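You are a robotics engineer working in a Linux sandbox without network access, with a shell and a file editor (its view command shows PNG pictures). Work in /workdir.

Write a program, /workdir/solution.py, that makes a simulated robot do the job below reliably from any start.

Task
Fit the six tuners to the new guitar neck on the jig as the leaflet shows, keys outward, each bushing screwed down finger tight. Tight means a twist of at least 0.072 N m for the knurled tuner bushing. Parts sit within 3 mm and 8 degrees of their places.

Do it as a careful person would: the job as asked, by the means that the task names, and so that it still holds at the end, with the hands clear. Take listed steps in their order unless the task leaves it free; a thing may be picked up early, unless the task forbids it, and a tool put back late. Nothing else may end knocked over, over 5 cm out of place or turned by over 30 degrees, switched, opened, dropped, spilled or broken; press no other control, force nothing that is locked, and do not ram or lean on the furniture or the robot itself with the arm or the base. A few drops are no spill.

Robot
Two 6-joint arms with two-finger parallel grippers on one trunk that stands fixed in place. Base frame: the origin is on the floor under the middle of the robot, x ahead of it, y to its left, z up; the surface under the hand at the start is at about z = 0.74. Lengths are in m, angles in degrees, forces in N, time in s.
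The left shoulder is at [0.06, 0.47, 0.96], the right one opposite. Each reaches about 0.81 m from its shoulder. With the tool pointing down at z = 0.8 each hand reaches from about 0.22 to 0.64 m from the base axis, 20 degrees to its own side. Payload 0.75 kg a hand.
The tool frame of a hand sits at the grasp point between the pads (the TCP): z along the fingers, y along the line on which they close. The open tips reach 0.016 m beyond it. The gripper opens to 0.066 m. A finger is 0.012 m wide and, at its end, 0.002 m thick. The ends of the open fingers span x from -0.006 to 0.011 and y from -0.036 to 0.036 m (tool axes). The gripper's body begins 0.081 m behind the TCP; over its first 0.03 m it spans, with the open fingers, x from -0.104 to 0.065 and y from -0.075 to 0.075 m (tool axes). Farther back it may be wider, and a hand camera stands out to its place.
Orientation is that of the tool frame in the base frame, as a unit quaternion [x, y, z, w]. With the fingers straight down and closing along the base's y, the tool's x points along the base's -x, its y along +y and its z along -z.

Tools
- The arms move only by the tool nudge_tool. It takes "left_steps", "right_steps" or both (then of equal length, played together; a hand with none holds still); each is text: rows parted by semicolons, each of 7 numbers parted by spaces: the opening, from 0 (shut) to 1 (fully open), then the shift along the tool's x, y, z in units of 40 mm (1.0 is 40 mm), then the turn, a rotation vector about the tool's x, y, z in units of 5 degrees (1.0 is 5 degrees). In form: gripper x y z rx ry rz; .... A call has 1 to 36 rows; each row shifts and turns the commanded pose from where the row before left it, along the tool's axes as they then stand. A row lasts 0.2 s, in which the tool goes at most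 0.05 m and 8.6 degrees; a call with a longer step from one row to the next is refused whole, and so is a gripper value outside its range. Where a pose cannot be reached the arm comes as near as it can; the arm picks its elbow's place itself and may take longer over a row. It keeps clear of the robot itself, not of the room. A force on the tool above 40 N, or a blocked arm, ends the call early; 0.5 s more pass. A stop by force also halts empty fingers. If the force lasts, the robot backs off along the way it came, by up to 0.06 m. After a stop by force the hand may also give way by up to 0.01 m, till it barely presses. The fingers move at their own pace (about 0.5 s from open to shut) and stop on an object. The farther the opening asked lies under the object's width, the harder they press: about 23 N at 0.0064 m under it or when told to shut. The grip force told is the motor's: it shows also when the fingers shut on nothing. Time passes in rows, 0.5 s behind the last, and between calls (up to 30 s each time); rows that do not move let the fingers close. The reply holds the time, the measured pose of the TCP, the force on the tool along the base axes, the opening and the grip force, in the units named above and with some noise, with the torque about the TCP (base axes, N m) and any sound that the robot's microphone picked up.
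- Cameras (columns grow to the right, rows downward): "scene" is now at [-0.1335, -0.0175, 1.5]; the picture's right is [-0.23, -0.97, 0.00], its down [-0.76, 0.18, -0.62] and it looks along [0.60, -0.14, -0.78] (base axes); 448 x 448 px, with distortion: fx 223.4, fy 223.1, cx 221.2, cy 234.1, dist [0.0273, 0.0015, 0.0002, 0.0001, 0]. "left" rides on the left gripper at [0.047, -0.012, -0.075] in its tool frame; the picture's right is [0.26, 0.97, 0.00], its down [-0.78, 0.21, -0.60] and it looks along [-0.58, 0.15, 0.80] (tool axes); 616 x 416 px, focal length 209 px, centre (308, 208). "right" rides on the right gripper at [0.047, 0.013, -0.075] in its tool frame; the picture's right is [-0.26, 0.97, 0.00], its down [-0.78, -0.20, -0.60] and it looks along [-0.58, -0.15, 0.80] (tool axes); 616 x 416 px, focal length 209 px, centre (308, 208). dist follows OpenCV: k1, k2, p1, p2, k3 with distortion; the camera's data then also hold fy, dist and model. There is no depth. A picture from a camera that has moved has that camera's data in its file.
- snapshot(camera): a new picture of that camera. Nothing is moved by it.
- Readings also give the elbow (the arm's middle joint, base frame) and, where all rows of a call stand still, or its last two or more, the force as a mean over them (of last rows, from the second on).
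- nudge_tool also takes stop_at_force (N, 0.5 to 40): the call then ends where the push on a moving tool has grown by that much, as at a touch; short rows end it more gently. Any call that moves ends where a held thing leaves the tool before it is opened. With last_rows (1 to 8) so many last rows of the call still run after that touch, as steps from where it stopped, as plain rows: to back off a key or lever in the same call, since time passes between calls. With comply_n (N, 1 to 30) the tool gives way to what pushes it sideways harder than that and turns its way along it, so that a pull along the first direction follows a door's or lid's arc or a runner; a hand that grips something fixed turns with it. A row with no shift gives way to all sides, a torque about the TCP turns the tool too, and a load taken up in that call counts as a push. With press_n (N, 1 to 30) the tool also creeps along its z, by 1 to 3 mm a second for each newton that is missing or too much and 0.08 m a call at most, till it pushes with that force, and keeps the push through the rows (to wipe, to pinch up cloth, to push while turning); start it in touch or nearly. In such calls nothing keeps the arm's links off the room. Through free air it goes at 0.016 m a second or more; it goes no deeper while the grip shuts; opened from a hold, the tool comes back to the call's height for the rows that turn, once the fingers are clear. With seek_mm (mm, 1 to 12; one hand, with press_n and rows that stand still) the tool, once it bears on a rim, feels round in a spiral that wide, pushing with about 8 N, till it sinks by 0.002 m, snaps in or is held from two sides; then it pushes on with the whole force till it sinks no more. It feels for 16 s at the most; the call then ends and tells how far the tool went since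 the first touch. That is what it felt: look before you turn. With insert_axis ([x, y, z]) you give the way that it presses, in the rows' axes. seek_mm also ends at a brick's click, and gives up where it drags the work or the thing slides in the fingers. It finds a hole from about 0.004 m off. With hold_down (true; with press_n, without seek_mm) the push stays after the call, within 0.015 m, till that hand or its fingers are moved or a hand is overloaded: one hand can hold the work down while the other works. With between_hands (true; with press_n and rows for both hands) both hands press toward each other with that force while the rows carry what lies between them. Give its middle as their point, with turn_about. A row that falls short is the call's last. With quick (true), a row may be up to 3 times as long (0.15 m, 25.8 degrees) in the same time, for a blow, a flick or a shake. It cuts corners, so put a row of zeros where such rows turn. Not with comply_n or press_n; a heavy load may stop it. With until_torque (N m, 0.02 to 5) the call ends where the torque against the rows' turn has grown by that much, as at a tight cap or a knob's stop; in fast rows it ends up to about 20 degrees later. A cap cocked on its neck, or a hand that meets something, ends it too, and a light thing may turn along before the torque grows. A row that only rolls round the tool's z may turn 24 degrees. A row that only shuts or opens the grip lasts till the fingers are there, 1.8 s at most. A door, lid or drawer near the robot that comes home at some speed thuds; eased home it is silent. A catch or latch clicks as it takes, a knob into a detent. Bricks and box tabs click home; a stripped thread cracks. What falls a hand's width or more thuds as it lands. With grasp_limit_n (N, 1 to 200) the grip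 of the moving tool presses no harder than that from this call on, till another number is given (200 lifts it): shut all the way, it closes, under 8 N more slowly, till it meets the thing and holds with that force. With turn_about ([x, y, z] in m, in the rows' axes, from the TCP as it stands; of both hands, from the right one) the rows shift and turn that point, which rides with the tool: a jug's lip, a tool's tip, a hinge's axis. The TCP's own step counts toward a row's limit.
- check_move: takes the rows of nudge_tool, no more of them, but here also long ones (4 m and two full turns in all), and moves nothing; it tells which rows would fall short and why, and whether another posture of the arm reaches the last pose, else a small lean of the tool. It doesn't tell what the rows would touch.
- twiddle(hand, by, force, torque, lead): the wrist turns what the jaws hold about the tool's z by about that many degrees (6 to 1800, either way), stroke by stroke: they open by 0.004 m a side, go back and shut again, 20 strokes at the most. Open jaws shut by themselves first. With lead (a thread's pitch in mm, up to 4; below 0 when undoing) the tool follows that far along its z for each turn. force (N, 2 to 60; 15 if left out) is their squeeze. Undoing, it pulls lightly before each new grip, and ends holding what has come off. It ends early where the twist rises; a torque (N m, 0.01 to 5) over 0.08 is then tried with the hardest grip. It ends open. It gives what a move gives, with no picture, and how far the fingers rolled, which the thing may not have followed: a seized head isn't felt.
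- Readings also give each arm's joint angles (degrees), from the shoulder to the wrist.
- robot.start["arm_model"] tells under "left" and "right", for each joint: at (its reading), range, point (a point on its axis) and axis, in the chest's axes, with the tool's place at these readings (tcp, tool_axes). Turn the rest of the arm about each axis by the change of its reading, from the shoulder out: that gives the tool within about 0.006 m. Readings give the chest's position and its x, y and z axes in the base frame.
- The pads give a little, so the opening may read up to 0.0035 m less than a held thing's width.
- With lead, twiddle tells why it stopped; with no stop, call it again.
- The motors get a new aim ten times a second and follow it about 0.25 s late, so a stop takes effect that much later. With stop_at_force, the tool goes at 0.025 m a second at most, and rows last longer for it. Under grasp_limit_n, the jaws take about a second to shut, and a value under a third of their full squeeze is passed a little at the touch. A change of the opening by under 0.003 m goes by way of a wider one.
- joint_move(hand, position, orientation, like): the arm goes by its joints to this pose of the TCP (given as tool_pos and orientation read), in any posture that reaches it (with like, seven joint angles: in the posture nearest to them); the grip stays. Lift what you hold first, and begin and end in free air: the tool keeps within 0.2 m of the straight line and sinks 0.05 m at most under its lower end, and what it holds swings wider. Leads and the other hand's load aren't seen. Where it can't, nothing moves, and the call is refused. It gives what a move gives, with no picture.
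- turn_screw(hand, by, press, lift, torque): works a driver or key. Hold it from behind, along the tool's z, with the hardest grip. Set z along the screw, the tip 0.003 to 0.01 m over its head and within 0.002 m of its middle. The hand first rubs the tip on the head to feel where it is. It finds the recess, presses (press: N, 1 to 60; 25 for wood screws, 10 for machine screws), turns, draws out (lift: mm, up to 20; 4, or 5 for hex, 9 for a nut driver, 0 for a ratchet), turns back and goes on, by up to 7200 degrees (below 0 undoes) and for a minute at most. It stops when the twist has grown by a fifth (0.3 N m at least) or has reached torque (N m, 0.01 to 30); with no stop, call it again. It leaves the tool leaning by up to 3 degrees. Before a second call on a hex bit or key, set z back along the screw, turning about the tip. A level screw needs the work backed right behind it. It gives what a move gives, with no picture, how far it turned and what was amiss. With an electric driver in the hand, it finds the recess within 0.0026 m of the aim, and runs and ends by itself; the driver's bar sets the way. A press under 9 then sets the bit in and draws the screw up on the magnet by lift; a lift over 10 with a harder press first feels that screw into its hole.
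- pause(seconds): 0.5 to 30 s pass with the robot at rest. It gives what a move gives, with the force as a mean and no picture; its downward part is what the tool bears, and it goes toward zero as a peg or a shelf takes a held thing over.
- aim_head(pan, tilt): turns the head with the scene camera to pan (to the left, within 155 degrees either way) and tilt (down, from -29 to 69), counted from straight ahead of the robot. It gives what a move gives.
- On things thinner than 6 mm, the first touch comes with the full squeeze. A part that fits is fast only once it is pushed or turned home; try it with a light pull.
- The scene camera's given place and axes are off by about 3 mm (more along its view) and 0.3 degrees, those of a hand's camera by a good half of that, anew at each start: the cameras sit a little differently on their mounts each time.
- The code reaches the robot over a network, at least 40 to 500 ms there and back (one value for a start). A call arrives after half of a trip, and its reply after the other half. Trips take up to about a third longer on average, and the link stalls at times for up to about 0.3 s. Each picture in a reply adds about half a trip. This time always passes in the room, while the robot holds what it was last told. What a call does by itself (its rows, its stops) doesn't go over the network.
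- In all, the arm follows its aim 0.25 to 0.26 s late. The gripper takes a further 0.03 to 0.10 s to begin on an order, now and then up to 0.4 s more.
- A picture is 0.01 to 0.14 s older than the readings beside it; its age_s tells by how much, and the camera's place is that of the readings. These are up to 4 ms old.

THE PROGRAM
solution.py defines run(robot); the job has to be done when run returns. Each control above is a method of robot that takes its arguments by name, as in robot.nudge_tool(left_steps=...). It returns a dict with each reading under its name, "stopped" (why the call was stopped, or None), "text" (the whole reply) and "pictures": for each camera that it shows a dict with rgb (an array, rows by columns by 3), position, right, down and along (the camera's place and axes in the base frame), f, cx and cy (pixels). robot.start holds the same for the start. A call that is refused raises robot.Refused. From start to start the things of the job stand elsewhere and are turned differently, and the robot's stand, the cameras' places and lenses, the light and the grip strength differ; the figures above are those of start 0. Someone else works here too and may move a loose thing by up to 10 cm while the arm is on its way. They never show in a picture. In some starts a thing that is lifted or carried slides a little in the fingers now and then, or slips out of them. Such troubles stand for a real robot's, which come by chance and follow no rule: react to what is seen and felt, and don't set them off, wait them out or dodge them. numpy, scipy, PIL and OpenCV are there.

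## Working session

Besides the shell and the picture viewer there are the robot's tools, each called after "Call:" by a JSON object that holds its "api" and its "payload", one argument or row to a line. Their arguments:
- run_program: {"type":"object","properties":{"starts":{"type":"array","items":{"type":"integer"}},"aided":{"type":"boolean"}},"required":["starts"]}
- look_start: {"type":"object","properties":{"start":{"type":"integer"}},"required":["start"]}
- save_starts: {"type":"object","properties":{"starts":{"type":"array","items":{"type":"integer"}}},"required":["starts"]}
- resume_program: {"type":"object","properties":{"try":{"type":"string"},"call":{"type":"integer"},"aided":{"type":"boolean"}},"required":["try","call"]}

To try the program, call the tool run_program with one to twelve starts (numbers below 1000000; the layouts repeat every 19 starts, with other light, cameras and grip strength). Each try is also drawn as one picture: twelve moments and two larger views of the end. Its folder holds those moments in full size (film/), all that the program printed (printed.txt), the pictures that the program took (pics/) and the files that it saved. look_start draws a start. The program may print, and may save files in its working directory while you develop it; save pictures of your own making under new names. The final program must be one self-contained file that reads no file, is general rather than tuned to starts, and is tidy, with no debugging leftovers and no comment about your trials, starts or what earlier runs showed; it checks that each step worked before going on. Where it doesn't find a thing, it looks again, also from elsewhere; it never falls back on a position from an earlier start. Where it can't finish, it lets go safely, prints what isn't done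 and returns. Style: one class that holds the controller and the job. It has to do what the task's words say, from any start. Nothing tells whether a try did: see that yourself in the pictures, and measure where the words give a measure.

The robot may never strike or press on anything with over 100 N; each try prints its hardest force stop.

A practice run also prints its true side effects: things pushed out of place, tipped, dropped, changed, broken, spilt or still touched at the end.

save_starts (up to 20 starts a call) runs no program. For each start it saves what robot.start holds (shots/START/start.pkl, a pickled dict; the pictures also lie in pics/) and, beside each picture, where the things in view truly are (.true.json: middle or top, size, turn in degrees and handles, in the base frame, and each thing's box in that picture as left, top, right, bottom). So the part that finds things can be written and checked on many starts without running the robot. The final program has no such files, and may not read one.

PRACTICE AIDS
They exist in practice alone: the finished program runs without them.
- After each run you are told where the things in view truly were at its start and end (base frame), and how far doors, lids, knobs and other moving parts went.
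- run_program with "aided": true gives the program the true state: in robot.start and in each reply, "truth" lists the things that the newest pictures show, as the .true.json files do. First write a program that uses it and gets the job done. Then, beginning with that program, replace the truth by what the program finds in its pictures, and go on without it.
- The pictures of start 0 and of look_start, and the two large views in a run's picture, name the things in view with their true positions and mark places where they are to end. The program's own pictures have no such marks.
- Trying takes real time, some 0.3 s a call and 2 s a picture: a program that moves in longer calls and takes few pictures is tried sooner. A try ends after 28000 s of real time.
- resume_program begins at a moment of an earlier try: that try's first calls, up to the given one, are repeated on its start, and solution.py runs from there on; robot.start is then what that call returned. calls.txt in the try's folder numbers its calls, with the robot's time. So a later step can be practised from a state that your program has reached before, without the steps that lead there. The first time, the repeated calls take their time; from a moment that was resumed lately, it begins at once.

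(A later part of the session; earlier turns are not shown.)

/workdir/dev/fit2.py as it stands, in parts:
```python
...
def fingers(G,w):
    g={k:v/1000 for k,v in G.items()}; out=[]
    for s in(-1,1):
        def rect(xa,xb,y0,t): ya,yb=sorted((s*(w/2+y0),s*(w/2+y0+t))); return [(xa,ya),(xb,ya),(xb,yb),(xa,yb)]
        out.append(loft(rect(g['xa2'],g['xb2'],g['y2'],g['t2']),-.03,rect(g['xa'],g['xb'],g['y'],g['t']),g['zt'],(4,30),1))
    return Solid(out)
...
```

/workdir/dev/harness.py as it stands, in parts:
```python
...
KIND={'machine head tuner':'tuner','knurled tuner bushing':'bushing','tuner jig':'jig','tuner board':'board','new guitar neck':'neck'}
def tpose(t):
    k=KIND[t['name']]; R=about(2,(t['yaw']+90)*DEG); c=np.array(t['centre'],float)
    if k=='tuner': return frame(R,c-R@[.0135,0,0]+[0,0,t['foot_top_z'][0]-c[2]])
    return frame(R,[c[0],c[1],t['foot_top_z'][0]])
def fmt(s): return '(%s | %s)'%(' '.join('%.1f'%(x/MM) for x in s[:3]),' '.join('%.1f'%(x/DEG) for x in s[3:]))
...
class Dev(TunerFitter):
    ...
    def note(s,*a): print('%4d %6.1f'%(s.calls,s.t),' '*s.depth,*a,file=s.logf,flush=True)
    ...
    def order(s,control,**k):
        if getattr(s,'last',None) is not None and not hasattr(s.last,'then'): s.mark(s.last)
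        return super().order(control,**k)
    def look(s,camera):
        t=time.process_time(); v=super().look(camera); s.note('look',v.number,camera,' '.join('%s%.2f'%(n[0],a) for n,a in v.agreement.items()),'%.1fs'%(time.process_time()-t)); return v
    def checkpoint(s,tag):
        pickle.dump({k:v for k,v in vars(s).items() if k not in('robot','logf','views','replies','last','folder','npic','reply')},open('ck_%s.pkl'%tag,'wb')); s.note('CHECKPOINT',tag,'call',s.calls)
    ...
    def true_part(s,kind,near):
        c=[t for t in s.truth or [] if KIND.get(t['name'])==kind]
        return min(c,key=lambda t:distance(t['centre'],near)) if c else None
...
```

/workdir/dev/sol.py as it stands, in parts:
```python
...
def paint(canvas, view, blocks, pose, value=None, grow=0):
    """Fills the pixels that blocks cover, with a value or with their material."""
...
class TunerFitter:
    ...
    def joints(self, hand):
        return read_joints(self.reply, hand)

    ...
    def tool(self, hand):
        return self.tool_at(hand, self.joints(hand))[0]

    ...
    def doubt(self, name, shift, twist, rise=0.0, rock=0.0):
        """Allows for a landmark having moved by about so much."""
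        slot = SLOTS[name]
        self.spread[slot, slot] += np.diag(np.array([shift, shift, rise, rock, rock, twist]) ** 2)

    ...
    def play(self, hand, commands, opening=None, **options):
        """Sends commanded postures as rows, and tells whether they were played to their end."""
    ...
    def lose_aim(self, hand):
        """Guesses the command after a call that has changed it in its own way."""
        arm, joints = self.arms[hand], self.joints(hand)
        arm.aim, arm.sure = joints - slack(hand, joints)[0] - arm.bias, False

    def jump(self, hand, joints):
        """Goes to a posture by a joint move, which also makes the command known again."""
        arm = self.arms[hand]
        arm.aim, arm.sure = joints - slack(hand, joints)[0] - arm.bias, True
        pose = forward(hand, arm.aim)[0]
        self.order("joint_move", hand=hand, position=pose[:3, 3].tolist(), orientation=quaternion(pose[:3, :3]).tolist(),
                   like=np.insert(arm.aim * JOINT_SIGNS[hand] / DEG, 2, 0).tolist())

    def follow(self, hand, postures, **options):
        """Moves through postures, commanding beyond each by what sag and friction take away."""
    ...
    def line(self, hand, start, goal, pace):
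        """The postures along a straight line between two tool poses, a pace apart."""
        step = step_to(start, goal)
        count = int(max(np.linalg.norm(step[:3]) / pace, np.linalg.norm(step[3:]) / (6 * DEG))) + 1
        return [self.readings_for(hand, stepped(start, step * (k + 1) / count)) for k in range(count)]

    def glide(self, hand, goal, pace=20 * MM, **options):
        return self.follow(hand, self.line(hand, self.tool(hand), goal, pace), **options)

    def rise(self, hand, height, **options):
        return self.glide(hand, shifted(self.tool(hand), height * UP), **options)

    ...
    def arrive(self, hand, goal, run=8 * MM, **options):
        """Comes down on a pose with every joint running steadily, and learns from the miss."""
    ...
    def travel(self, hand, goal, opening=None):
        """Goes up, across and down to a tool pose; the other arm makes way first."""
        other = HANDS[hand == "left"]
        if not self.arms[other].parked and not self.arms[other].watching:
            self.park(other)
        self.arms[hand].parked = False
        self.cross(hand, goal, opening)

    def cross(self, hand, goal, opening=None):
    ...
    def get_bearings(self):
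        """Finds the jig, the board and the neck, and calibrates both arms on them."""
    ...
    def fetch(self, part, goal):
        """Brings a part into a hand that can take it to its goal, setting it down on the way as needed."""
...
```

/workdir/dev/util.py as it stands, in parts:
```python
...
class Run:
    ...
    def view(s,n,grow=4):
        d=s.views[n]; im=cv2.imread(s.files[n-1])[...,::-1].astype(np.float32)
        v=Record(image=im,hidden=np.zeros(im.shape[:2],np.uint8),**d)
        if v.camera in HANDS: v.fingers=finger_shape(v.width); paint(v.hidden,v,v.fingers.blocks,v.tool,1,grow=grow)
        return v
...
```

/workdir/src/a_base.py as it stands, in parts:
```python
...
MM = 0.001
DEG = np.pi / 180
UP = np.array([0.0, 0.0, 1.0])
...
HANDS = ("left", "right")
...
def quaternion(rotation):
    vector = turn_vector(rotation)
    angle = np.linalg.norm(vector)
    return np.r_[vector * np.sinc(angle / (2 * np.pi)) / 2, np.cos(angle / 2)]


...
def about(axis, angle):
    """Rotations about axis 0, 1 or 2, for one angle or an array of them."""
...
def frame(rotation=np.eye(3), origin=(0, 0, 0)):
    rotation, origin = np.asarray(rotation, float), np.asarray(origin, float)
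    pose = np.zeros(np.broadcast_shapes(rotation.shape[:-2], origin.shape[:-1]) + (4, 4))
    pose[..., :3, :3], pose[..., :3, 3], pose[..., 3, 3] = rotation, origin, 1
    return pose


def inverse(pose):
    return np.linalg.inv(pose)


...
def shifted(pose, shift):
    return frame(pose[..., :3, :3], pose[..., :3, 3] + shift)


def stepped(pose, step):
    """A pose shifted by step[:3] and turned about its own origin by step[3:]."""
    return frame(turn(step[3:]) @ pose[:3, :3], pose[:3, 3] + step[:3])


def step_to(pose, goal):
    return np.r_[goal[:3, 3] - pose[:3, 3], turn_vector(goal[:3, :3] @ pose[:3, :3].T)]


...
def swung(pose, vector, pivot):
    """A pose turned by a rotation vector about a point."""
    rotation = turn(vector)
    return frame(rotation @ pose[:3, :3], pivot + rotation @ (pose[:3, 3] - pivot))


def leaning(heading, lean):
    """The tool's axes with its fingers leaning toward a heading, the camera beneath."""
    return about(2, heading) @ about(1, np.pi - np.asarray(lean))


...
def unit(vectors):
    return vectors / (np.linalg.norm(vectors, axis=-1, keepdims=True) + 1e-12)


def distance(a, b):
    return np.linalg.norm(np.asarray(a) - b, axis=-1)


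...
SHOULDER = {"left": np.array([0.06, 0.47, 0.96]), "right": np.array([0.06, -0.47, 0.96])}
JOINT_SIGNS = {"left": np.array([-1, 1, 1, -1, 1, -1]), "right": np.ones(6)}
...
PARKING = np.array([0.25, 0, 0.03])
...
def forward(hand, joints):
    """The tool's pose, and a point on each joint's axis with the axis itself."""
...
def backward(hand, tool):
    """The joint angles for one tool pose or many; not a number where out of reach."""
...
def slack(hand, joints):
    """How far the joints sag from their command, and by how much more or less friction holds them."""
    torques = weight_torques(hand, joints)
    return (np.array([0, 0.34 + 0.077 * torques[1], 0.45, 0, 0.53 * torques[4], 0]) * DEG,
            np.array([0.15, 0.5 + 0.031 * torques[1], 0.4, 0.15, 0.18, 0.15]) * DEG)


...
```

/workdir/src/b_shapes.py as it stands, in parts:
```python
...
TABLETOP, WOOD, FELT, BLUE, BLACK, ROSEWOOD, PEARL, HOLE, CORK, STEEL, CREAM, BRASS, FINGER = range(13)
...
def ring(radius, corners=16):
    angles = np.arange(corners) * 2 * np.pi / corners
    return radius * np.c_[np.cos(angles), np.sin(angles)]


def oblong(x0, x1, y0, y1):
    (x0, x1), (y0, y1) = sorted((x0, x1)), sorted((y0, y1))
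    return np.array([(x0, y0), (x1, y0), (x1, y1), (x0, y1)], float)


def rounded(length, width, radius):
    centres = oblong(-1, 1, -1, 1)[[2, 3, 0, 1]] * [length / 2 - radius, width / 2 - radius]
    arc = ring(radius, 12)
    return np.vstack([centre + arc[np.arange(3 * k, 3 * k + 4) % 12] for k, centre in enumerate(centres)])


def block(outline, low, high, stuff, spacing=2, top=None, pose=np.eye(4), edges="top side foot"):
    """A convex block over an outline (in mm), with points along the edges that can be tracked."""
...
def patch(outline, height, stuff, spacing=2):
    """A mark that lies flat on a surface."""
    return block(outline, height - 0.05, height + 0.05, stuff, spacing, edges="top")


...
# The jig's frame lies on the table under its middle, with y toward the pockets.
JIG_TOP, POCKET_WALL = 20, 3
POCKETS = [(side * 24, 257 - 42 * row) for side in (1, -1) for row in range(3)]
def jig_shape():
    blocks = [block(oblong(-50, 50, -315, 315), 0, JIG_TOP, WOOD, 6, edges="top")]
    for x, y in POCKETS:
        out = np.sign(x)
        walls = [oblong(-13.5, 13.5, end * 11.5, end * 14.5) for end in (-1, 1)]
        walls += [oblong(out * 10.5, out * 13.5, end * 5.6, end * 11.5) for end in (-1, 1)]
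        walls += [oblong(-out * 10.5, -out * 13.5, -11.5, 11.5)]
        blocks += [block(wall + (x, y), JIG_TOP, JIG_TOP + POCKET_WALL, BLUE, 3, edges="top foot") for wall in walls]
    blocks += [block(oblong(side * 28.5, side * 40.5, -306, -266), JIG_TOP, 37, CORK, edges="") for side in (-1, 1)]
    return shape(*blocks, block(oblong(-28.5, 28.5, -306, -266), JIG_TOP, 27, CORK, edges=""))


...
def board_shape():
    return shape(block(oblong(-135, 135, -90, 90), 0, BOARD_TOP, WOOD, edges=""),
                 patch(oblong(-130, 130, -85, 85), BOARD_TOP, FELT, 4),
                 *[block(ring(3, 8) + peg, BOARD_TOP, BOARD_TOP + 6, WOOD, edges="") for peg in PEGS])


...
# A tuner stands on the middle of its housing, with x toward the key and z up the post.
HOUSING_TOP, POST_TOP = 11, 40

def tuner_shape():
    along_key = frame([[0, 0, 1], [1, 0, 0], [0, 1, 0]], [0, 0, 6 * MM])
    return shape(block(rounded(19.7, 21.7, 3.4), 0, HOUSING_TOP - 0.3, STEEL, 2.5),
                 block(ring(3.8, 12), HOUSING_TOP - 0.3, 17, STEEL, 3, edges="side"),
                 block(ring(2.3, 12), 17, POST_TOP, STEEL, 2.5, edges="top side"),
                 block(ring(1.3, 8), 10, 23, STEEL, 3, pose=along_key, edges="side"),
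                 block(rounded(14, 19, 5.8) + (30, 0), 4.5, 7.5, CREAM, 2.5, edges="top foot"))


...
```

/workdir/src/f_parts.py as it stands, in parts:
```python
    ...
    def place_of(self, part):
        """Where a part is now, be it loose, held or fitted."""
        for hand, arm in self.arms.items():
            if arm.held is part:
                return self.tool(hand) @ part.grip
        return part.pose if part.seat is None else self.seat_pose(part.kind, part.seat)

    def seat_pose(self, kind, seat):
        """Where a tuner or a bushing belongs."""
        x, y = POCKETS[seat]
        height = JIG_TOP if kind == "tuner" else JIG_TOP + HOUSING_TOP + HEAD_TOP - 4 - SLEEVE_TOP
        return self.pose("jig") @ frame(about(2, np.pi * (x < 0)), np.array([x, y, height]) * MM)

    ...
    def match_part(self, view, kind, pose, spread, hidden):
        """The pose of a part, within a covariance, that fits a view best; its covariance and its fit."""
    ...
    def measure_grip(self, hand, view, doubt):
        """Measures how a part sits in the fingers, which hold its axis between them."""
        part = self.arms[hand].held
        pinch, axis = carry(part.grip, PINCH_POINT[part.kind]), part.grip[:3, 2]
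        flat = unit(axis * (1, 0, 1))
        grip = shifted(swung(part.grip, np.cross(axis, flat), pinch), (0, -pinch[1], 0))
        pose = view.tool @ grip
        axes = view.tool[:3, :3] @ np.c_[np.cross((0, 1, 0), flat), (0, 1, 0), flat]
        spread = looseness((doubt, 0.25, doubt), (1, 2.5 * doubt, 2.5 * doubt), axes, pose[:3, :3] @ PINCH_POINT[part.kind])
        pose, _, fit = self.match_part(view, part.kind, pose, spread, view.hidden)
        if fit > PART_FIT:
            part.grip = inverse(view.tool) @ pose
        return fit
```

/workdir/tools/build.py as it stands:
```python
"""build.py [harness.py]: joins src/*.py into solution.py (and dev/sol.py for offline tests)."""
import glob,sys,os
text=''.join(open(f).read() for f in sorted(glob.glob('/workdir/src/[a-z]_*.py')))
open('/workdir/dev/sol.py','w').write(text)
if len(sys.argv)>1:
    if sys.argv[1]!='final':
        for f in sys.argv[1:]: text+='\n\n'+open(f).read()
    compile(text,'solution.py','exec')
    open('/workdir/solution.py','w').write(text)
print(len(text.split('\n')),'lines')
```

```bash
cd /workdir; python - <<'E'
import re
p='src/b_shapes.py'; s=open(p).read()
s=s.replace("JIG_TOP, POCKET_WALL = 20, 3","JIG_TOP, POCKET_WALL = 21, 3.4")
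s=s.replace("block(oblong(-50, 50, -315, 315), 0, JIG_TOP, WOOD, 6","block(oblong(-49.3, 49.3, -314.3, 314.3), 0, JIG_TOP, WOOD, 6")
s=s.replace("HOUSING_TOP, POST_TOP = 11, 40","HOUSING_TOP, POST_TOP = 11, 40.6")
s=s.replace("""block(rounded(19.7, 21.7, 3.4), 0, HOUSING_TOP - 0.3, STEEL, 2.5),
                 block(ring(3.8, 12), HOUSING_TOP - 0.3, 17, STEEL, 3, edges="side"),
                 block(ring(2.3, 12), 17""","""block(rounded(19.6, 21.7, 3.5), 0.6, HOUSING_TOP, STEEL, 2.5),
                 block(ring(4.1, 12), HOUSING_TOP, 17, STEEL, 3, edges="side"),
                 block(ring(2.5, 12), 17""")
s=s.replace("block(rounded(14, 19, 5.8) + (30, 0), 4.5, 7.5","block(rounded(13.8, 18.7, 5.4) + (30, 0), 4.8, 7.6")
s=s.replace("patch(oblong(-130, 130, -85, 85)","patch(oblong(-129.7, 129.7, -84.7, 84.7)")
open(p,'w').write(s)
p='src/f_parts.py'; s=open(p).read()
s=s.replace("""        pose, _, fit = self.match_part(view, part.kind, pose, spread, view.hidden)
""","""        hidden = np.zeros_like(view.hidden)
        paint(hidden, view, view.fingers.blocks, view.tool, 1, grow=1)
        pose, _, fit = self.match_part(view, part.kind, pose, spread, hidden)
""")
open(p,'w').write(s)
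E
cat > dev/x2.py <<'E'
def truth_parts(d):
    seen={}
    for v in d.views+[dict(truth=d.truth)]:
        for t in v['truth'] or []:
            if KIND.get(t['name']) in('tuner','bushing'): seen[tuple(np.round(t['centre'],2))]=t
    for t in seen.values():
        P=tpose(t)
        if t['tilt']>170: P=P@frame(about(0,np.pi),[0,0,.015])
        if all(distance(p.pose[:3,3],P[:3,3])>.01 for p in d.parts): d.parts.append(Record(kind=KIND[t['name']],pose=P,seat=None,tilt=t['tilt']))
def tr(d,part):
    t=d.true_part(part.kind,d.place_of(part)[:3,3]); return (t['centre'],t['yaw'],t['tilt'],t['foot_top_z']) if t else None
def wiggle(d,h,radii,per=6,twist=0,down=0,**o):
    base=forward(h,d.arms[h].aim)[0]; cmds=[]; k=0; n=len(radii)*per
    for r in radii:
        for _ in range(per):
            a=2*np.pi*k/per; k+=1
            cmds.append(backward(h,shifted(swung(base,UP*twist*DEG*np.sin(a*1.5),base[:3,3]),np.array([r*np.cos(a),r*np.sin(a),-down*k/n])*MM)))
    cmds.append(backward(h,shifted(base,-down*MM*UP)))
    return d.play(h,cmds,**o)
def experiment(d):
    d.note(d.folder)
    d.get_bearings(); truth_parts(d); d.checkpoint('survey')
    tuners=[p for p in d.parts if p.kind=='tuner' and p.tilt<3]
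    seat=4; part=tuners[0]; rng=np.random.default_rng(1)
    leg=d.fetch(part,d.seat_pose('tuner',seat)); h=leg.hand
    S=lambda: d.seat_pose('tuner',seat)
    goal=lambda z,off=(0,0),sw=np.zeros(3): shifted(swung(S(),sw,S()[:3,3])@inverse(part.grip),np.r_[off,z]*MM)
    rel=lambda: fmt(step_to(S(),d.place_of(part)))
    d.travel(h,goal(14)); d.measure_grip(h,d.look(h),1); d.checkpoint('hover')
    for k in range(24):
        kind='WIG TILT WIG2 SEEK'.split()[k%4] if k<12 else 'WIG TILT WIG2'.split()[k%3]
        off=rng.normal(size=2)*1.0
        if kind in('WIG','WIG2'):
            d.arrive(h,goal(6,off)); d.note('AT',rel())
            d.glide(h,goal(-1 if kind=='WIG' else -3,off),2.5*MM); d.note('PRESSED',rel())
            wiggle(d,h,(3,5,6,4) if kind=='WIG' else (4,7,9,5),twist=2,down=3)
        elif kind=='SEEK':
            d.arrive(h,goal(6,off)); d.note('AT',rel())
            R=d.tool(h)[:3,:3]
            r=d.order('nudge_tool',**{h+'_steps':'0 0 0 0 0 0 0'},press_n=4,seek_mm=5,insert_axis=list(-R[2])); d.lose_aim(h)
        else:
            out=unit((S()[:3,3]-SHOULDER[h])*(1,1,0)); dg=np.array([np.sign(out[0]),np.sign(out[1]),0])/2**.5
            sw=np.cross(UP,dg)*8*DEG
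            d.arrive(h,goal(8,off-3*dg[:2],sw)); d.note('AT',rel())
            path=[(goal(0,off-3*dg[:2],sw),2.5),(goal(-1,off+5*dg[:2],sw),2),(goal(-3,off+5*dg[:2],-sw*.1),1.5),(goal(-4,off+1*dg[:2]),3)]
            last=d.tool(h); post=[]
            for g,p in path: post+=d.line(h,last,g,p*MM); last=g
            d.follow(h,post)
        d.doubt('jig',.3*MM,.05*DEG)
        before=rel(); d.measure_grip(h,d.look(h),1); d.note('RESULT',kind,off.round(1),before,rel(),tr(d,part),d.pose('jig')[:2,3]*1000)
        d.rise(h,14*MM)
        if not d.arms[h].sure: d.jump(h,d.joints(h))
E
python tools/build.py dev/harness.py dev/x2.py
```

```text
1487 lines
```

Call:
{"api": "run_program", "payload": {
  "starts": [7,14,1],
  "aided": true
}}

```text
start 7: the program ran to its end; ended at 370 s after 148 calls; force stops 0; side effects: nk tuner is still touched; picture: runs/010_start7/film.png
truly, at the start (base frame, m): machine head tuner middle [0.267, 0.084, 0.76], turned 22.0 degrees; machine head tuner middle [0.589, 0.028, 0.76], turned -69.0 degrees; machine head tuner middle [0.485, 0.063, 0.772], turned -133.0 degrees; machine head tuner middle [0.504, 0.266, 0.76], turned 75.0 degrees; machine head tuner middle [0.565, 0.237, 0.76], turned 92.0 degrees; machine head tuner middle [0.278, 0.258, 0.76], turned 3.0 degrees; new guitar neck middle [0.34, -0.323, 0.781], turned -93.0 degrees; knurled tuner bushing middle [0.539, 0.072, 0.76], turned -8.0 degrees; knurled tuner bushing middle [0.319, 0.029, 0.76], turned -15.0 degrees; knurled tuner bushing middle [0.416, 0.047, 0.76], turned 56.0 degrees; knurled tuner bushing middle [0.317, 0.239, 0.747], turned -51.0 degrees; knurled tuner bushing middle [0.28, 0.194, 0.748], turned 53.0 degrees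; knurled tuner bushing middle [0.407, 0.236, 0.747], turned 47.0 degrees; tuner board middle [0.425, 0.115, 0.749], turned -90.0 degrees; neck board middle [0.339, -0.346, 0.756], turned -93.0 degrees; tuner jig middle [0.495, -0.325, 0.759], turned -90.0 degrees
truly, at the end (base frame, m): machine head tuner middle [0.45, -0.11, 0.795], turned 91.0 degrees; machine head tuner middle [0.589, 0.028, 0.76], turned -69.0 degrees; machine head tuner middle [0.485, 0.063, 0.772], turned -133.0 degrees; machine head tuner middle [0.504, 0.266, 0.76], turned 75.0 degrees; machine head tuner middle [0.565, 0.237, 0.76], turned 92.0 degrees; machine head tuner middle [0.278, 0.258, 0.76], turned 3.0 degrees; new guitar neck middle [0.34, -0.323, 0.781], turned -93.0 degrees; knurled tuner bushing middle [0.539, 0.072, 0.76], turned -8.0 degrees; knurled tuner bushing middle [0.319, 0.029, 0.76], turned -15.0 degrees; knurled tuner bushing middle [0.416, 0.047, 0.76], turned 56.0 degrees; tuner board middle [0.425, 0.115, 0.749], turned -90.0 degrees; tuner jig middle [0.492, -0.324, 0.759], turned -88.0 degrees; neck board middle [0.339, -0.346, 0.756], turned -93.0 degrees; tuner leaflet middle [0.733, -0.257, 0.873], turned -105.0 degrees; red mini plug middle [0.674, 0.112, 0.745], turned 90.0 degrees; red mini plug middle [0.674, 0.148, 0.745], turned 90.0 degrees

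start 14: the program ran to its end; ended at 324 s after 146 calls; force stops 0; side effects: nk tuner is still touched; picture: runs/010_start14/film.png
truly, at the start (base frame, m): machine head tuner middle [0.544, 0.409, 0.76], turned -154.0 degrees; machine head tuner middle [0.624, 0.335, 0.772], turned -76.0 degrees; machine head tuner middle [0.455, 0.205, 0.772], turned -122.0 degrees; machine head tuner middle [0.563, 0.157, 0.763], turned 80.0 degrees; machine head tuner middle [0.412, 0.319, 0.772], turned -65.0 degrees; machine head tuner middle [0.447, 0.402, 0.76], turned -24.0 degrees; new guitar neck middle [0.459, -0.268, 0.781], turned -93.0 degrees; knurled tuner bushing middle [0.515, 0.316, 0.76], turned 139.0 degrees; knurled tuner bushing middle [0.636, 0.184, 0.76], turned 119.0 degrees; knurled tuner bushing middle [0.625, 0.376, 0.748], turned -74.0 degrees; knurled tuner bushing middle [0.51, 0.129, 0.748], turned 116.0 degrees; knurled tuner bushing middle [0.382, 0.376, 0.748], turned 179.0 degrees; knurled tuner bushing middle [0.346, 0.249, 0.748], turned 98.0 degrees; tuner board middle [0.525, 0.265, 0.749], turned -90.0 degrees; neck board middle [0.457, -0.29, 0.756], turned -93.0 degrees; tuner jig middle [0.595, -0.175, 0.759], turned -90.0 degrees
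truly, at the end (base frame, m): machine head tuner middle [0.535, 0.042, 0.799], turned 95.0 degrees; machine head tuner middle [0.624, 0.335, 0.772], turned -76.0 degrees; machine head tuner middle [0.455, 0.205, 0.772], turned -122.0 degrees; machine head tuner middle [0.412, 0.319, 0.772], turned -65.0 degrees; machine head tuner middle [0.447, 0.402, 0.76], turned -24.0 degrees; new guitar neck middle [0.456, -0.275, 0.781], turned -93.0 degrees; knurled tuner bushing middle [0.382, 0.376, 0.748], turned 179.0 degrees; tuner jig middle [0.585, -0.165, 0.759], turned -86.0 degrees; tuner board middle [0.525, 0.265, 0.749], turned -90.0 degrees; tuner leaflet middle [0.842, -0.079, 0.873], turned -81.0 degrees; neck board middle [0.457, -0.29, 0.756], turned -93.0 degrees; yellow scrap tray middle [0.665, -0.582, 0.753], turned -90.0 degrees

start 1: the program ran to its end; ended at 74 s after 40 calls; force stops 3, the hardest at 40 N; side effects: nk tuner is still touched; picture: runs/010_start1/film.png
truly, at the start (base frame, m): machine head tuner middle [0.42, 0.242, 0.772], turned -89.0 degrees; machine head tuner middle [0.643, 0.125, 0.76], turned -62.0 degrees; machine head tuner middle [0.464, 0.169, 0.772], turned 108.0 degrees; machine head tuner middle [0.595, 0.221, 0.772], turned 41.0 degrees; machine head tuner middle [0.557, 0.317, 0.76], turned 28.0 degrees; machine head tuner middle [0.47, 0.1, 0.772], turned 87.0 degrees; new guitar neck middle [0.401, -0.352, 0.781], turned -97.0 degrees; knurled tuner bushing middle [0.29, -0.073, 0.748], turned 84.0 degrees; knurled tuner bushing middle [0.343, 0.061, 0.748], turned 141.0 degrees; knurled tuner bushing middle [0.439, 0.056, 0.748], turned 6.0 degrees; knurled tuner bushing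 middle [0.345, 0.123, 0.76], turned 14.0 degrees; knurled tuner bushing middle [0.441, 0.287, 0.748], turned -110.0 degrees; knurled tuner bushing middle [0.288, 0.176, 0.748], turned 170.0 degrees; neck board middle [0.398, -0.375, 0.756], turned -97.0 degrees; tuner jig middle [0.545, -0.275, 0.759], turned -90.0 degrees; tuner board middle [0.475, 0.165, 0.749], turned -90.0 degrees
truly, at the end (base frame, m): machine head tuner middle [0.517, -0.063, 0.859], turned 92.0 degrees; machine head tuner middle [0.643, 0.125, 0.76], turned -62.0 degrees; machine head tuner middle [0.464, 0.169, 0.772], turned 108.0 degrees; machine head tuner middle [0.595, 0.221, 0.772], turned 41.0 degrees; machine head tuner middle [0.47, 0.1, 0.772], turned 87.0 degrees; new guitar neck middle [0.401, -0.352, 0.781], turned -97.0 degrees; tuner jig middle [0.545, -0.275, 0.759], turned -90.0 degrees; tuner leaflet middle [0.784, -0.126, 0.873], turned -94.0 degrees; tuner board middle [0.475, 0.165, 0.749], turned -90.0 degrees; neck board middle [0.398, -0.375, 0.756], turned -97.0 degrees; yellow scrap tray middle [0.615, -0.682, 0.753], turned -90.0 degrees
^^^^^^^^^
  File "solution.py", line 1368, in f
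    d=s.dev; d.calls+=1; r=getattr(s.r,name)(**k)
                           ~~~~~~~~~~~~~~~~~^^^^^
           ~~~~~~~~~~~~^^
Refused: row 1 steps farther than a row can; nothing moved
```

```bash
cd /workdir; for r in 7 14; do echo == $r; grep -E "RESULT|AT |PRESSED|!" runs/010_start$r/log.txt | cut -c12-200 | sed 's/  */ /g' | awk '/AT/{printf "%s ", $2 $3" "$4" "$5; next} /PRESSED/{printf "P%s ", $3" "$4" "$5; next} {print}' | cut -c1-230; done; tail -30 runs/010_start1/log.txt | cut -c1-250; head -3 runs/010_start1/log.txt
```

```text
== 7
(0.4-0.3 6.3 | P0.8 -1.1 |  RESULT WIG [0.3 0.8] (1.5 2.1 -1.7 | 0.2 -0.1 -0.4) (1.5 1.0 -0.8 | 0.1 -0.2 0.5) ([0.458, -0.109, 0.781], 90.0, 1, [0.761, 0.802]) [ 494.19 -325.04]
(-3.3-6.3 4.5 |  RESULT TILT [ 0.3 -1.3] (1.6 0.6 -0.6 | 0.1 -0.4 0.2) (1.3 0.2 -0.7 | -0.5 0.2 0.7) ([0.458, -0.11, 0.782], 90.0, 1, [0.761, 0.802]) [ 494.49 -325.01]
(0.60.8 7.9 | P1.4 2.6 |  RESULT WIG2 [0.9 0.4] (1.0 3.2 -1.8 | 0.7 -0.4 -0.3) (1.3 0.5 0.0 | -2.5 -1.0 0.1) ([0.458, -0.109, 0.782], 90.0, 3, [0.761, 0.803]) [ 494.46 -325.01]
(2.10.7 8.2 |  ! nudge_tool stopped in row 1 (right hand): it sank and bears again, or is held from two sides; the commanded pose is now the measured one the right tool went since the first touch: [0.
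 RESULT SEEK [-0.5 0.6] (1.4 0.6 -0.3 | -0.1 0.1 -0.5) (1.5 0.8 -0.4 | -0.2 0.1 0.3) ([0.458, -0.109, 0.782], 90.0, 1, [0.761, 0.802]) [ 494.69 -325.21]
(-0.21.0 6.2 | P0.8 -0.1 |  RESULT WIG [0.4 0.3] (2.4 2.2 -0.7 | 0.4 -0.2 -0.6) (1.6 0.6 -0.3 | -0.4 -0.3 -0.0) ([0.459, -0.109, 0.782], 90.0, 2, [0.761, 0.802]) [ 495.41 -324.84]
(-2.5-0.8 7.4 |  RESULT TILT [0. 0.5] (2.2 2.7 0.3 | 0.4 -0.5 0.2) (1.8 0.8 0.6 | -3.3 -0.4 1.0) ([0.459, -0.108, 0.782], 91.0, 5, [0.761, 0.804]) [ 495.69 -325. ]
(0.2-1.3 8.0 | P0.3 3.5 |  RESULT WIG2 [-0.7 -0.2] (1.7 1.6 -0.8 | 0.6 -0.7 -0.3) (1.5 1.0 -0.6 | -0.2 -0.0 0.4) ([0.459, -0.109, 0.781], 90.0, 1, [0.761, 0.802]) [ 495.93 -324.84]
(-0.60.6 4.4 |  ! nudge_tool None the right tool went since the first touch: [-0.0011, -0.0014, -0.0043]
 RESULT SEEK [-0.5 0.6] (-0.4 -0.1 -0.4 | 1.4 -1.5 0.3) (0.7 0.3 -0.2 | 2.9 -2.5 0.4) ([0.456, -0.11, 0.781], 90.0, 1, [0.76, 0.802]) [ 495.42 -325.15]
(-1.1-0.0 5.1 | P3.5 5.0 |  RESULT WIG [ 0. -0.3] (7.2 4.7 4.6 | 1.0 -1.2 -0.5) (12.7 7.0 3.7 | 0.5 -0.3 6.2) ([0.463, -0.107, 0.786], 97.0, 0, [0.765, 0.806]) [ 493.74 -327.07]
(-3.0-2.7 6.4 |  RESULT TILT [-0.8 -0.3] (2.8 5.6 1.3 | 0.4 -0.8 0.0) (0.9 -0.8 2.1 | -12.9 3.1 -0.2) ([0.453, -0.108, 0.785], 91.0, 15, [0.761, 0.809]) [ 493.63 -327. ]
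(2.51.1 7.2 | P1.5 3.2 |  RESULT WIG2 [ 0. -0.3] (0.2 0.6 -3.3 | 0.3 -0.1 -0.4) (0.9 -0.6 -0.9 | -0.1 -0.6 -0.7) ([0.451, -0.113, 0.781], 91.0, 0, [0.761, 0.802]) [ 493.09 -326.97]
(1.71.1 5.7 |  ! nudge_tool None the right tool went since the first touch: [-0.0022, -0.0034, -0.0046]
 RESULT SEEK [1.3 1. ] (0.4 -0.9 -1.2 | 1.0 -1.1 -2.1) (0.3 -0.4 -0.5 | 2.2 -1.4 -1.4) ([0.45, -0.114, 0.781], 91.0, 3, [0.761, 0.802]) [ 492.81 -327.1 ]
(-2.1-1.9 8.5 | P-1.0 1.7 |  RESULT WIG [-2.7 -1.9] (-0.4 4.0 1.4 | 0.8 -0.5 -0.5) (1.9 0.5 0.4 | -5.5 2.0 -0.7) ([0.449, -0.112, 0.783], 92.0, 7, [0.761, 0.806]) [ 490.69 -328.33]
(-1.2-1.5 7.1 |  RESULT TILT [-0.2 -0.4] (1.1 0.5 -0.5 | 0.4 -0.4 0.5) (1.0 -0.8 -0.6 | -1.7 0.0 -0.8) ([0.447, -0.114, 0.782], 92.0, 2, [0.761, 0.803]) [ 491.07 -328.59]
(-0.8-0.0 7.6 | P0.2 -1.2 |  RESULT WIG2 [0.2 0.2] (3.2 3.6 -1.6 | 0.5 -0.6 -0.3) (2.1 0.9 -0.7 | -3.5 -0.1 0.0) ([0.449, -0.112, 0.782], 92.0, 4, [0.761, 0.803]) [ 491.12 -328.38]
(1.4-1.3 3.8 | P0.3 -0.7 |  RESULT WIG [ 2.1 -1.1] (-0.3 1.7 -1.8 | 0.4 0.1 -0.1) (1.6 0.5 -1.1 | -1.7 0.1 -0.1) ([0.446, -0.113, 0.782], 92.0, 2, [0.761, 0.802]) [ 491.56 -329.07]
(-2.0-1.1 7.8 |  RESULT TILT [-0.4 2. ] (3.0 2.6 -0.6 | 0.1 -0.5 0.3) (0.9 -0.3 -0.2 | -3.0 0.5 0.4) ([0.448, -0.112, 0.782], 92.0, 4, [0.761, 0.803]) [ 492.43 -327.95]
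(0.60.9 7.2 | P2.6 3.3 |  RESULT WIG2 [0.6 0.7] (1.6 7.2 3.0 | 1.2 -0.5 -0.2) (2.1 7.6 3.2 | 1.7 -0.5 0.1) ([0.448, -0.107, 0.786], 91.0, 1, [0.765, 0.806]) [ 492.14 -327.96]
(-2.0-2.2 5.2 | P0.1 0.5 |  RESULT WIG [-0.5 -1.6] (3.1 1.7 -1.3 | 0.5 -0.2 -0.3) (1.8 0.2 -1.2 | -0.1 -0.2 0.7) ([0.449, -0.113, 0.781], 92.0, 1, [0.761, 0.802]) [ 492.98 -327.47]
(-1.3-1.4 8.3 |  RESULT TILT [0.2 0.1] (3.6 1.7 -1.2 | 0.1 -0.5 0.3) (1.4 0.2 -1.0 | -0.6 -0.3 0.9) ([0.451, -0.111, 0.782], 91.0, 2, [0.761, 0.802]) [ 493.67 -326.61]
(-1.30.1 5.8 | P0.1 -0.6 |  RESULT WIG2 [-1.2 -0.7] (1.7 3.1 -1.5 | 0.6 -0.5 -0.2) (0.9 0.3 -1.2 | -0.6 -0.9 0.6) ([0.451, -0.109, 0.781], 91.0, 2, [0.761, 0.802]) [ 494.85 -325.24]
(1.21.9 9.2 | P-1.1 2.1 |  RESULT WIG [-0.1 -0.9] (-2.7 0.4 -1.8 | 0.4 0.0 0.3) (1.8 -0.1 -0.6 | -2.9 0.6 -0.3) ([0.447, -0.111, 0.782], 92.0, 4, [0.761, 0.804]) [ 492.54 -327.3 ]
(-3.0-5.7 7.3 |  RESULT TILT [-0.1 0.1] (4.2 4.3 -0.1 | 0.3 -0.4 0.3) (2.3 0.6 0.5 | -7.2 1.7 0.8) ([0.449, -0.109, 0.783], 92.0, 8, [0.761, 0.806]) [ 492.78 -326.95]
(0.30.1 5.7 | P0.5 0.1 |  RESULT WIG2 [ 0. -0.5] (2.8 3.5 -2.3 | 0.8 -0.4 0.0) (0.8 1.0 -1.5 | 2.7 -0.7 -0.8) ([0.449, -0.11, 0.781], 91.0, 0, [0.761, 0.802]) [ 494.28 -324.57]
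== 14
(-1.11.8 4.9 | P-0.6 0.5 |  RESULT WIG [0.3 0.8] (3.9 -4.2 -0.3 | -0.8 -0.9 -0.2) (2.5 -8.1 0.6 | -3.7 2.9 -6.8) ([0.56, 0.04, 0.784], 90.0, 7, [0.761, 0.807]) [ 589.77 -175.56]
(-3.73.1 3.5 |  RESULT TILT [ 0.3 -1.3] (3.5 -6.2 2.3 | -0.7 -0.9 -0.1) (0.2 -5.0 2.2 | 4.0 6.8 -2.4) ([0.559, 0.038, 0.787], 95.0, 15, [0.761, 0.812]) [ 589.4 -175.57]
(3.2-2.8 7.9 | P-2.5 3.6 |  RESULT WIG2 [0.9 0.4] (1.8 -4.7 -1.3 | -1.0 -0.7 -0.2) (1.2 -1.3 -0.0 | 1.5 -3.6 1.2) ([0.557, 0.04, 0.781], 91.0, 2, [0.76, 0.802]) [ 588.47 -175.13]
(1.30.4 8.5 |  ! nudge_tool None the left tool went since the first touch: [0.0005, -0.0014, -0.0044]
 RESULT SEEK [-0.5 0.6] (3.0 -4.1 -2.2 | -1.6 -2.1 -0.3) (1.4 -1.1 -0.8 | 1.8 -2.3 2.1) ([0.557, 0.041, 0.781], 89.0, 0, [0.761, 0.802]) [ 588.49 -175.02]
(3.0-0.9 8.8 | P-1.3 4.4 |  RESULT WIG [0.4 0.3] (3.2 -3.8 3.6 | -0.6 -1.1 -0.3) (7.8 -4.5 4.4 | 0.5 -1.2 -1.5) ([0.559, 0.039, 0.786], 89.0, 2, [0.765, 0.806]) [ 586.79 -172.72]
(-2.82.3 7.4 |  RESULT TILT [0. 0.5] (2.5 -1.1 1.0 | -0.5 -0.3 0.2) (0.6 -4.9 1.0 | -3.3 5.5 -5.7) ([0.554, 0.043, 0.784], 91.0, 8, [0.761, 0.808]) [ 586.51 -172.58]
(-2.5-0.3 5.8 | P-3.1 4.2 |  RESULT WIG2 [-0.7 -0.2] (4.3 -5.1 2.1 | -1.1 -1.0 -0.0) (4.7 -5.3 3.4 | 6.0 10.0 1.9) ([0.553, 0.042, 0.789], 89.0, 24, [0.76, 0.818]) [ 582.39 -170.6 ]
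(-0.21.4 5.4 |  ! nudge_tool None the left tool went since the first touch: [-0.0053, 0.0034, -0.0017]
 RESULT SEEK [-0.5 0.6] (-2.3 3.2 1.9 | -1.7 -3.1 0.6) (-2.0 1.5 3.8 | 1.8 0.4 -3.8) ([0.541, 0.051, 0.786], 93.0, 3, [0.765, 0.807]) [ 582.54 -170.25]
(0.90.8 6.6 | P-0.9 4.1 |  RESULT WIG [ 0. -0.3] (1.2 -5.3 -0.4 | -0.7 -0.5 -0.5) (5.1 -5.2 0.3 | 1.7 -0.3 -2.7) ([0.543, 0.045, 0.781], 93.0, 1, [0.761, 0.802]) [ 580.98 -168.4 ]
(-3.31.7 8.0 |  RESULT TILT [-0.8 -0.3] (3.5 -4.1 0.9 | -0.5 -0.6 0.2) (0.8 -3.7 -1.0 | 1.2 5.8 1.1) ([0.541, 0.047, 0.782], 94.0, 4, [0.76, 0.803]) [ 580.8 -168.23]
(0.8-0.9 7.1 | P-3.3 0.9 |  RESULT WIG2 [ 0. -0.3] (2.1 -4.7 -0.5 | -0.8 -0.8 -0.3) (14.3 -6.4 -1.0 | -1.2 -0.6 -0.9) ([0.538, 0.048, 0.781], 93.0, 8, [0.758, 0.805]) [ 570.33 -166.71]
(1.00.9 5.9 |  ! nudge_tool None the left tool went since the first touch: [-0.0045, -0.0008, -0.0014]
 RESULT SEEK [1.3 1. ] (-0.7 -1.3 0.9 | -1.1 -2.4 -1.1) (-2.5 1.1 3.5 | 1.9 -0.7 -0.5) ([0.521, 0.053, 0.785], 96.0, 3, [0.763, 0.806]) [ 569.79 -166.83]
(-0.61.5 5.8 | P-0.5 4.3 |  RESULT WIG [-2.7 -1.9] (-0.8 -8.2 4.2 | -0.5 -1.4 -0.6) (-1.2 -8.3 4.2 | -1.7 -0.5 -1.9) ([0.523, 0.044, 0.785], 96.0, 4, [0.763, 0.807]) [ 569.22 -167.31]
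(-3.9-0.3 7.6 |  RESULT TILT [-0.2 -0.4] (5.3 -1.4 4.4 | -0.5 -1.0 0.6) (5.5 -1.2 3.4 | 0.5 -2.3 0.7) ([0.529, 0.05, 0.785], 98.0, 4, [0.763, 0.807]) [ 568.95 -166.48]
(-1.4-0.4 6.0 | P-2.3 3.3 |  RESULT WIG2 [0.2 0.2] (5.9 -4.5 3.6 | -1.1 -1.2 0.1) (5.6 -4.9 4.1 | -3.1 -1.6 0.9) ([0.53, 0.047, 0.786], 98.0, 4, [0.764, 0.808]) [ 568.08 -166.3 ]
(3.0-1.8 6.9 | P-2.3 3.1 |  RESULT WIG [ 2.1 -1.1] (5.1 -6.6 3.7 | -0.7 -1.2 -0.5) (5.1 -6.3 4.0 | -0.5 -2.0 -0.8) ([0.529, 0.045, 0.785], 97.0, 2, [0.764, 0.807]) [ 567.94 -166.39]
(-2.94.7 6.8 |  RESULT TILT [-0.4 2. ] (5.9 0.2 3.8 | -0.8 -0.8 0.5) (5.6 -0.2 3.6 | -0.9 1.0 -0.9) ([0.531, 0.051, 0.786], 98.0, 1, [0.765, 0.806]) [ 568.14 -166.15]
(1.50.8 5.4 | P-0.5 3.7 |  RESULT WIG2 [0.6 0.7] (4.9 -5.2 3.9 | -0.8 -1.2 -0.3) (4.5 -5.1 3.8 | -1.5 -1.2 -0.1) ([0.529, 0.045, 0.785], 99.0, 3, [0.764, 0.807]) [ 567.75 -166.08]
(0.4-3.1 6.3 | P-3.1 3.5 |  RESULT WIG [-0.5 -1.6] (3.2 -4.1 3.5 | -0.6 -1.0 0.0) (-0.1 -0.6 3.8 | 1.5 -3.6 -0.6) ([0.528, 0.046, 0.785], 99.0, 2, [0.764, 0.806]) [ 567.2 -165.79]
(-2.43.5 8.6 |  RESULT TILT [0.2 0.1] (5.3 -2.0 3.9 | -0.6 -1.0 0.2) (4.3 -2.0 3.9 | -1.3 -1.4 0.4) ([0.534, 0.045, 0.786], 100.0, 2, [0.765, 0.807]) [ 567.49 -165.76]
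(-2.1-0.9 5.8 | P-3.5 3.9 |  RESULT WIG2 [-1.2 -0.7] (2.4 -7.8 3.6 | -1.3 -1.1 -0.2) (2.0 -6.6 3.3 | -0.2 -0.6 6.1) ([0.532, 0.04, 0.786], 100.0, 2, [0.765, 0.807]) [ 567.7 -165.8]
(0.2-1.4 4.4 | P-2.5 4.1 |  RESULT WIG [-0.1 -0.9] (2.7 -6.4 3.7 | -1.2 -0.9 -0.3) (2.3 -6.6 3.8 | -1.5 -0.9 1.9) ([0.533, 0.041, 0.786], 94.0, 3, [0.765, 0.807]) [ 567.86 -165.74]
(-2.81.5 8.7 |  RESULT TILT [-0.1 0.1] (4.6 0.1 1.1 | -0.6 -0.5 0.4) (3.2 1.6 -0.1 | 1.5 0.3 -2.1) ([0.535, 0.048, 0.783], 92.0, 2, [0.762, 0.804]) [ 567.67 -165.57]
(0.80.1 5.5 | P-0.8 2.0 |  RESULT WIG2 [ 0. -0.5] (3.2 -5.6 2.0 | -1.3 -0.8 -0.1) (5.8 -6.9 3.2 | -3.7 -1.6 5.4) ([0.535, 0.041, 0.785], 95.0, 6, [0.764, 0.806]) [ 567.12 -165.3 ]
         ~~~~~~~~~~^^^
  File "solution.py", line 1478, in experiment
    d.arrive(h,goal(8,off-3*dg[:2],sw)); d.note('AT',rel())
    ~~~~~~~~^^^^^^^^^^^^^^^^^^^^^^^^^^^
  File "solution.py", line 1416, in f
    try: r=inner(s,*a,**k)
           ~~~~~^^^^^^^^^^
  File "solution.py", line 1052, in arrive
    done = self.follow(hand, [joints + share * way for share in (1, 1, 0.67, 0.33, 0)], **options)
  File "solution.py", line 1029, in follow
    return self.play(hand, commands, **options)
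           ~~~~~~~~~^^^^^^^^^^^^^^^^^^^^^^^^^^^
  File "solution.py", line 997, in play
    reply = self.order("nudge_tool", **{hand + "_steps": ";".join(rows[first:first + MOST_ROWS])}, **options)
  File "solution.py", line 1397, in order
    return super().order(control,**k)
           ~~~~~~~~~~~~~^^^^^^^^^^^^^
  File "solution.py", line 984, in order
    self.reply = getattr(self.robot, control)(**arguments)
                 ~~~~~~~~~~~~~~~~~~~~~~~~~~~~^^^^^^^^^^^^^
  File "solution.py", line 1368, in f
    d=s.dev; d.calls+=1; r=getattr(s.r,name)(**k)
                           ~~~~~~~~~~~~~~~~~^^^^^
           ~~~~~~~~~~~~^^
Refused: row 1 steps farther than a row can; nothing moved

   0    0.0  /workdir/runs/010_start1
   5    7.9  look 2 right j0.85 n0.81 b0.92 0.5s
   7   11.3  look 3 right j0.77 b0.91 0.3s
```

```bash
cd /workdir; sed -n '12,40p' runs/010_start1/log.txt | cut -c1-260; cat > dev/x3.py <<'E'
def experiment(d):
    k=int(d.folder.split('start')[-1]); rng=np.random.default_rng(k)
    h,D,lean=[('right',.56,25),('left',.68,46),('right',.45,10)][k%3]
    for hand in HANDS: d.jump(hand, backward(hand, frame(leaning(0, 0), SHOULDER[hand] + PARKING)))
    hd=(40 if h=='right' else -40)*DEG
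    G=frame(leaning(hd,lean*DEG),np.r_[SHOULDER[h][:2]+D*np.array([np.cos(hd),np.sin(hd)]),.86])
    arm=d.arms[h]; d.jump(h,backward(h,G)); out=[]
    def jm(q):
        pose=forward(h,q)[0]; arm.aim=q
        d.order("joint_move", hand=h, position=pose[:3, 3].tolist(), orientation=quaternion(pose[:3, :3]).tolist(),like=np.insert(q * JOINT_SIGNS[h] / DEG, 2, 0).tolist())
    for i in range(12):
      for m in 'ABCDEFG':
        g=stepped(G,np.r_[rng.normal(size=3)*1.5*MM,rng.normal(size=3)*.3*DEG]); q=backward(h,g)
        way=backward(h,shifted(g,8*MM*UP))-q; way=np.copysign(np.maximum(abs(way),.25*DEG),way)
        sag,fr=slack(h,q); sg=np.sign(way)
        c0=q-sag+way+sg*fr; c1=q-sag-sg*fr; c2=q-sag+way-sg*fr; t0=d.t
        roll=np.array([0,0,0,0,0,1.2*DEG])
        if m=='A': d.play(h,[c0,c0,c2+(c1-c2)*.33,c2+(c1-c2)*.67,c1])
        if m=='B': jm(c0); jm(c1)
        if m=='C': d.play(h,[c0,c0,c0,c1])
        if m=='D': d.play(h,[c0,c0]+list(np.linspace(c2,c1,12)))
        if m=='E': d.play(h,[c0,c0]+[c+roll*((11-j)%2) for j,c in enumerate(np.linspace(c2,c1,12))])
        if m=='F': c1=q-sag; d.play(h,[c1+a*fr*sg for a in (2.4,-2,1.7,-1.4,1.2,-1,.8,-.6,.4,0)])
        if m=='G': d.play(h,[c0,c0]+list(np.linspace(c2,c1,7))+[c1+roll,c1])
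        q1=d.joints(h); t1=d.t; d.play(h,[c1]); out.append((m,q,c1,q1,d.joints(h),t1-t0))
    pickle.dump((h,out),open('fine.pkl','wb'))
E
python tools/build.py dev/harness.py dev/x3.py
```

```text
  24   44.4  look 11 left j0.80 b0.94 n0.82 0.2s
  24   44.4  CHECKPOINT survey call 24
  24   44.4  fetch tuner@[407 242 752] [513 -56 761]/180
  24   44.4   route tuner@[407 242 752] [513 -56 761]/180 -> leg(left n1 c1.5 [512 -54 798]/35) 
  26   51.5   look 12 left b0.97 0.1s
  26   51.5   refit view12 tuner@[398 244 752] -> 0.7451 
  26   51.5   pick left tuner@[398 244 752] [ 1 -2 37]/35
  27   53.5    arrive left [398 242 798]/35 -> [0.2 0.2 0.3] 
  28   55.1    arrive left [398 242 789]/35 0.005 -> [-0.9 -0.1 -0.2] 
  29   56.3    grip left 0 -> True width 5.0 force 22.6
  31   57.3    look 13 left b0.99 0.0s
  31   57.3    measure_grip left view13 2 -> 0.678 pinch [ 3.5 -0.   8.7] axis [-58.1   1.3 -81.4]
  31   57.3   route tuner@[398 244 752] [513 -56 761]/180 left -> leg(left n1 c0.6 [512 -54 798]/36) 
  33   65.3  look 14 left j0.76 n0.72 0.4s
  33   65.3  measure_grip left view14 1 -> 0.7655 pinch [ 4.1 -0.2  9.9] axis [-52.7  -0.1 -85. ]
  33   65.3  CHECKPOINT hover call 33
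  34   67.2     ! nudge_tool stopped in row 4 (left hand): the force on the tool passed its limit at 40 N (the readings are from after the stop); the commanded pose is now the measured one stops so far: 1, the hardest at 40 N stopped in row 4 (left hand): the 
  34   67.2  arrive left [513 -54 806]/32 -> [ 3.4  0.  19.2] 
  34   67.2  AT (4.5 0.4 25.2 | -0.7 -1.2 0.4)
  35   69.3    ! nudge_tool stopped in row 8 (left hand): the force on the tool passed its limit at 40 N (the readings are from after the stop); the commanded pose is now the measured one stops so far: 2, the hardest at 40 N stopped in row 8 (left hand): the f
  35   69.3  PRESSED (3.9 -3.3 24.4 | -1.5 -1.4 -0.0)
  36   71.5    ! nudge_tool stopped in row 8 (left hand): the force on the tool passed its limit at 40 N (the readings are from after the stop); the commanded pose is now the measured one stops so far: 3, the hardest at 40 N stopped in row 8 (left hand): the f
  37   71.5  look 15 left j0.72 n0.62 0.5s
  37   71.5  measure_grip left view15 1 -> 0.7936 pinch [ 3.9 -0.2 10.1] axis [-52.7  -0.1 -85. ]
  37   71.5  RESULT WIG [0.3 0.8] (11.3 -7.8 48.5 | -2.8 -2.9 0.9) (9.8 -5.9 47.8 | -2.6 -3.0 1.1) ([0.516, -0.064, 0.829], 91.0, 4, [0.808, 0.851]) [ 536.9  -272.65]
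  38   73.0    ! nudge_tool None stops so far: 3, the hardest at 40 N
  39   73.8    ! joint_move None stops so far: 3, the hardest at 40 N
  40   73.8  Traceback (most recent call last):
  File "solution.py", line 1430, in run
1461 lines
```

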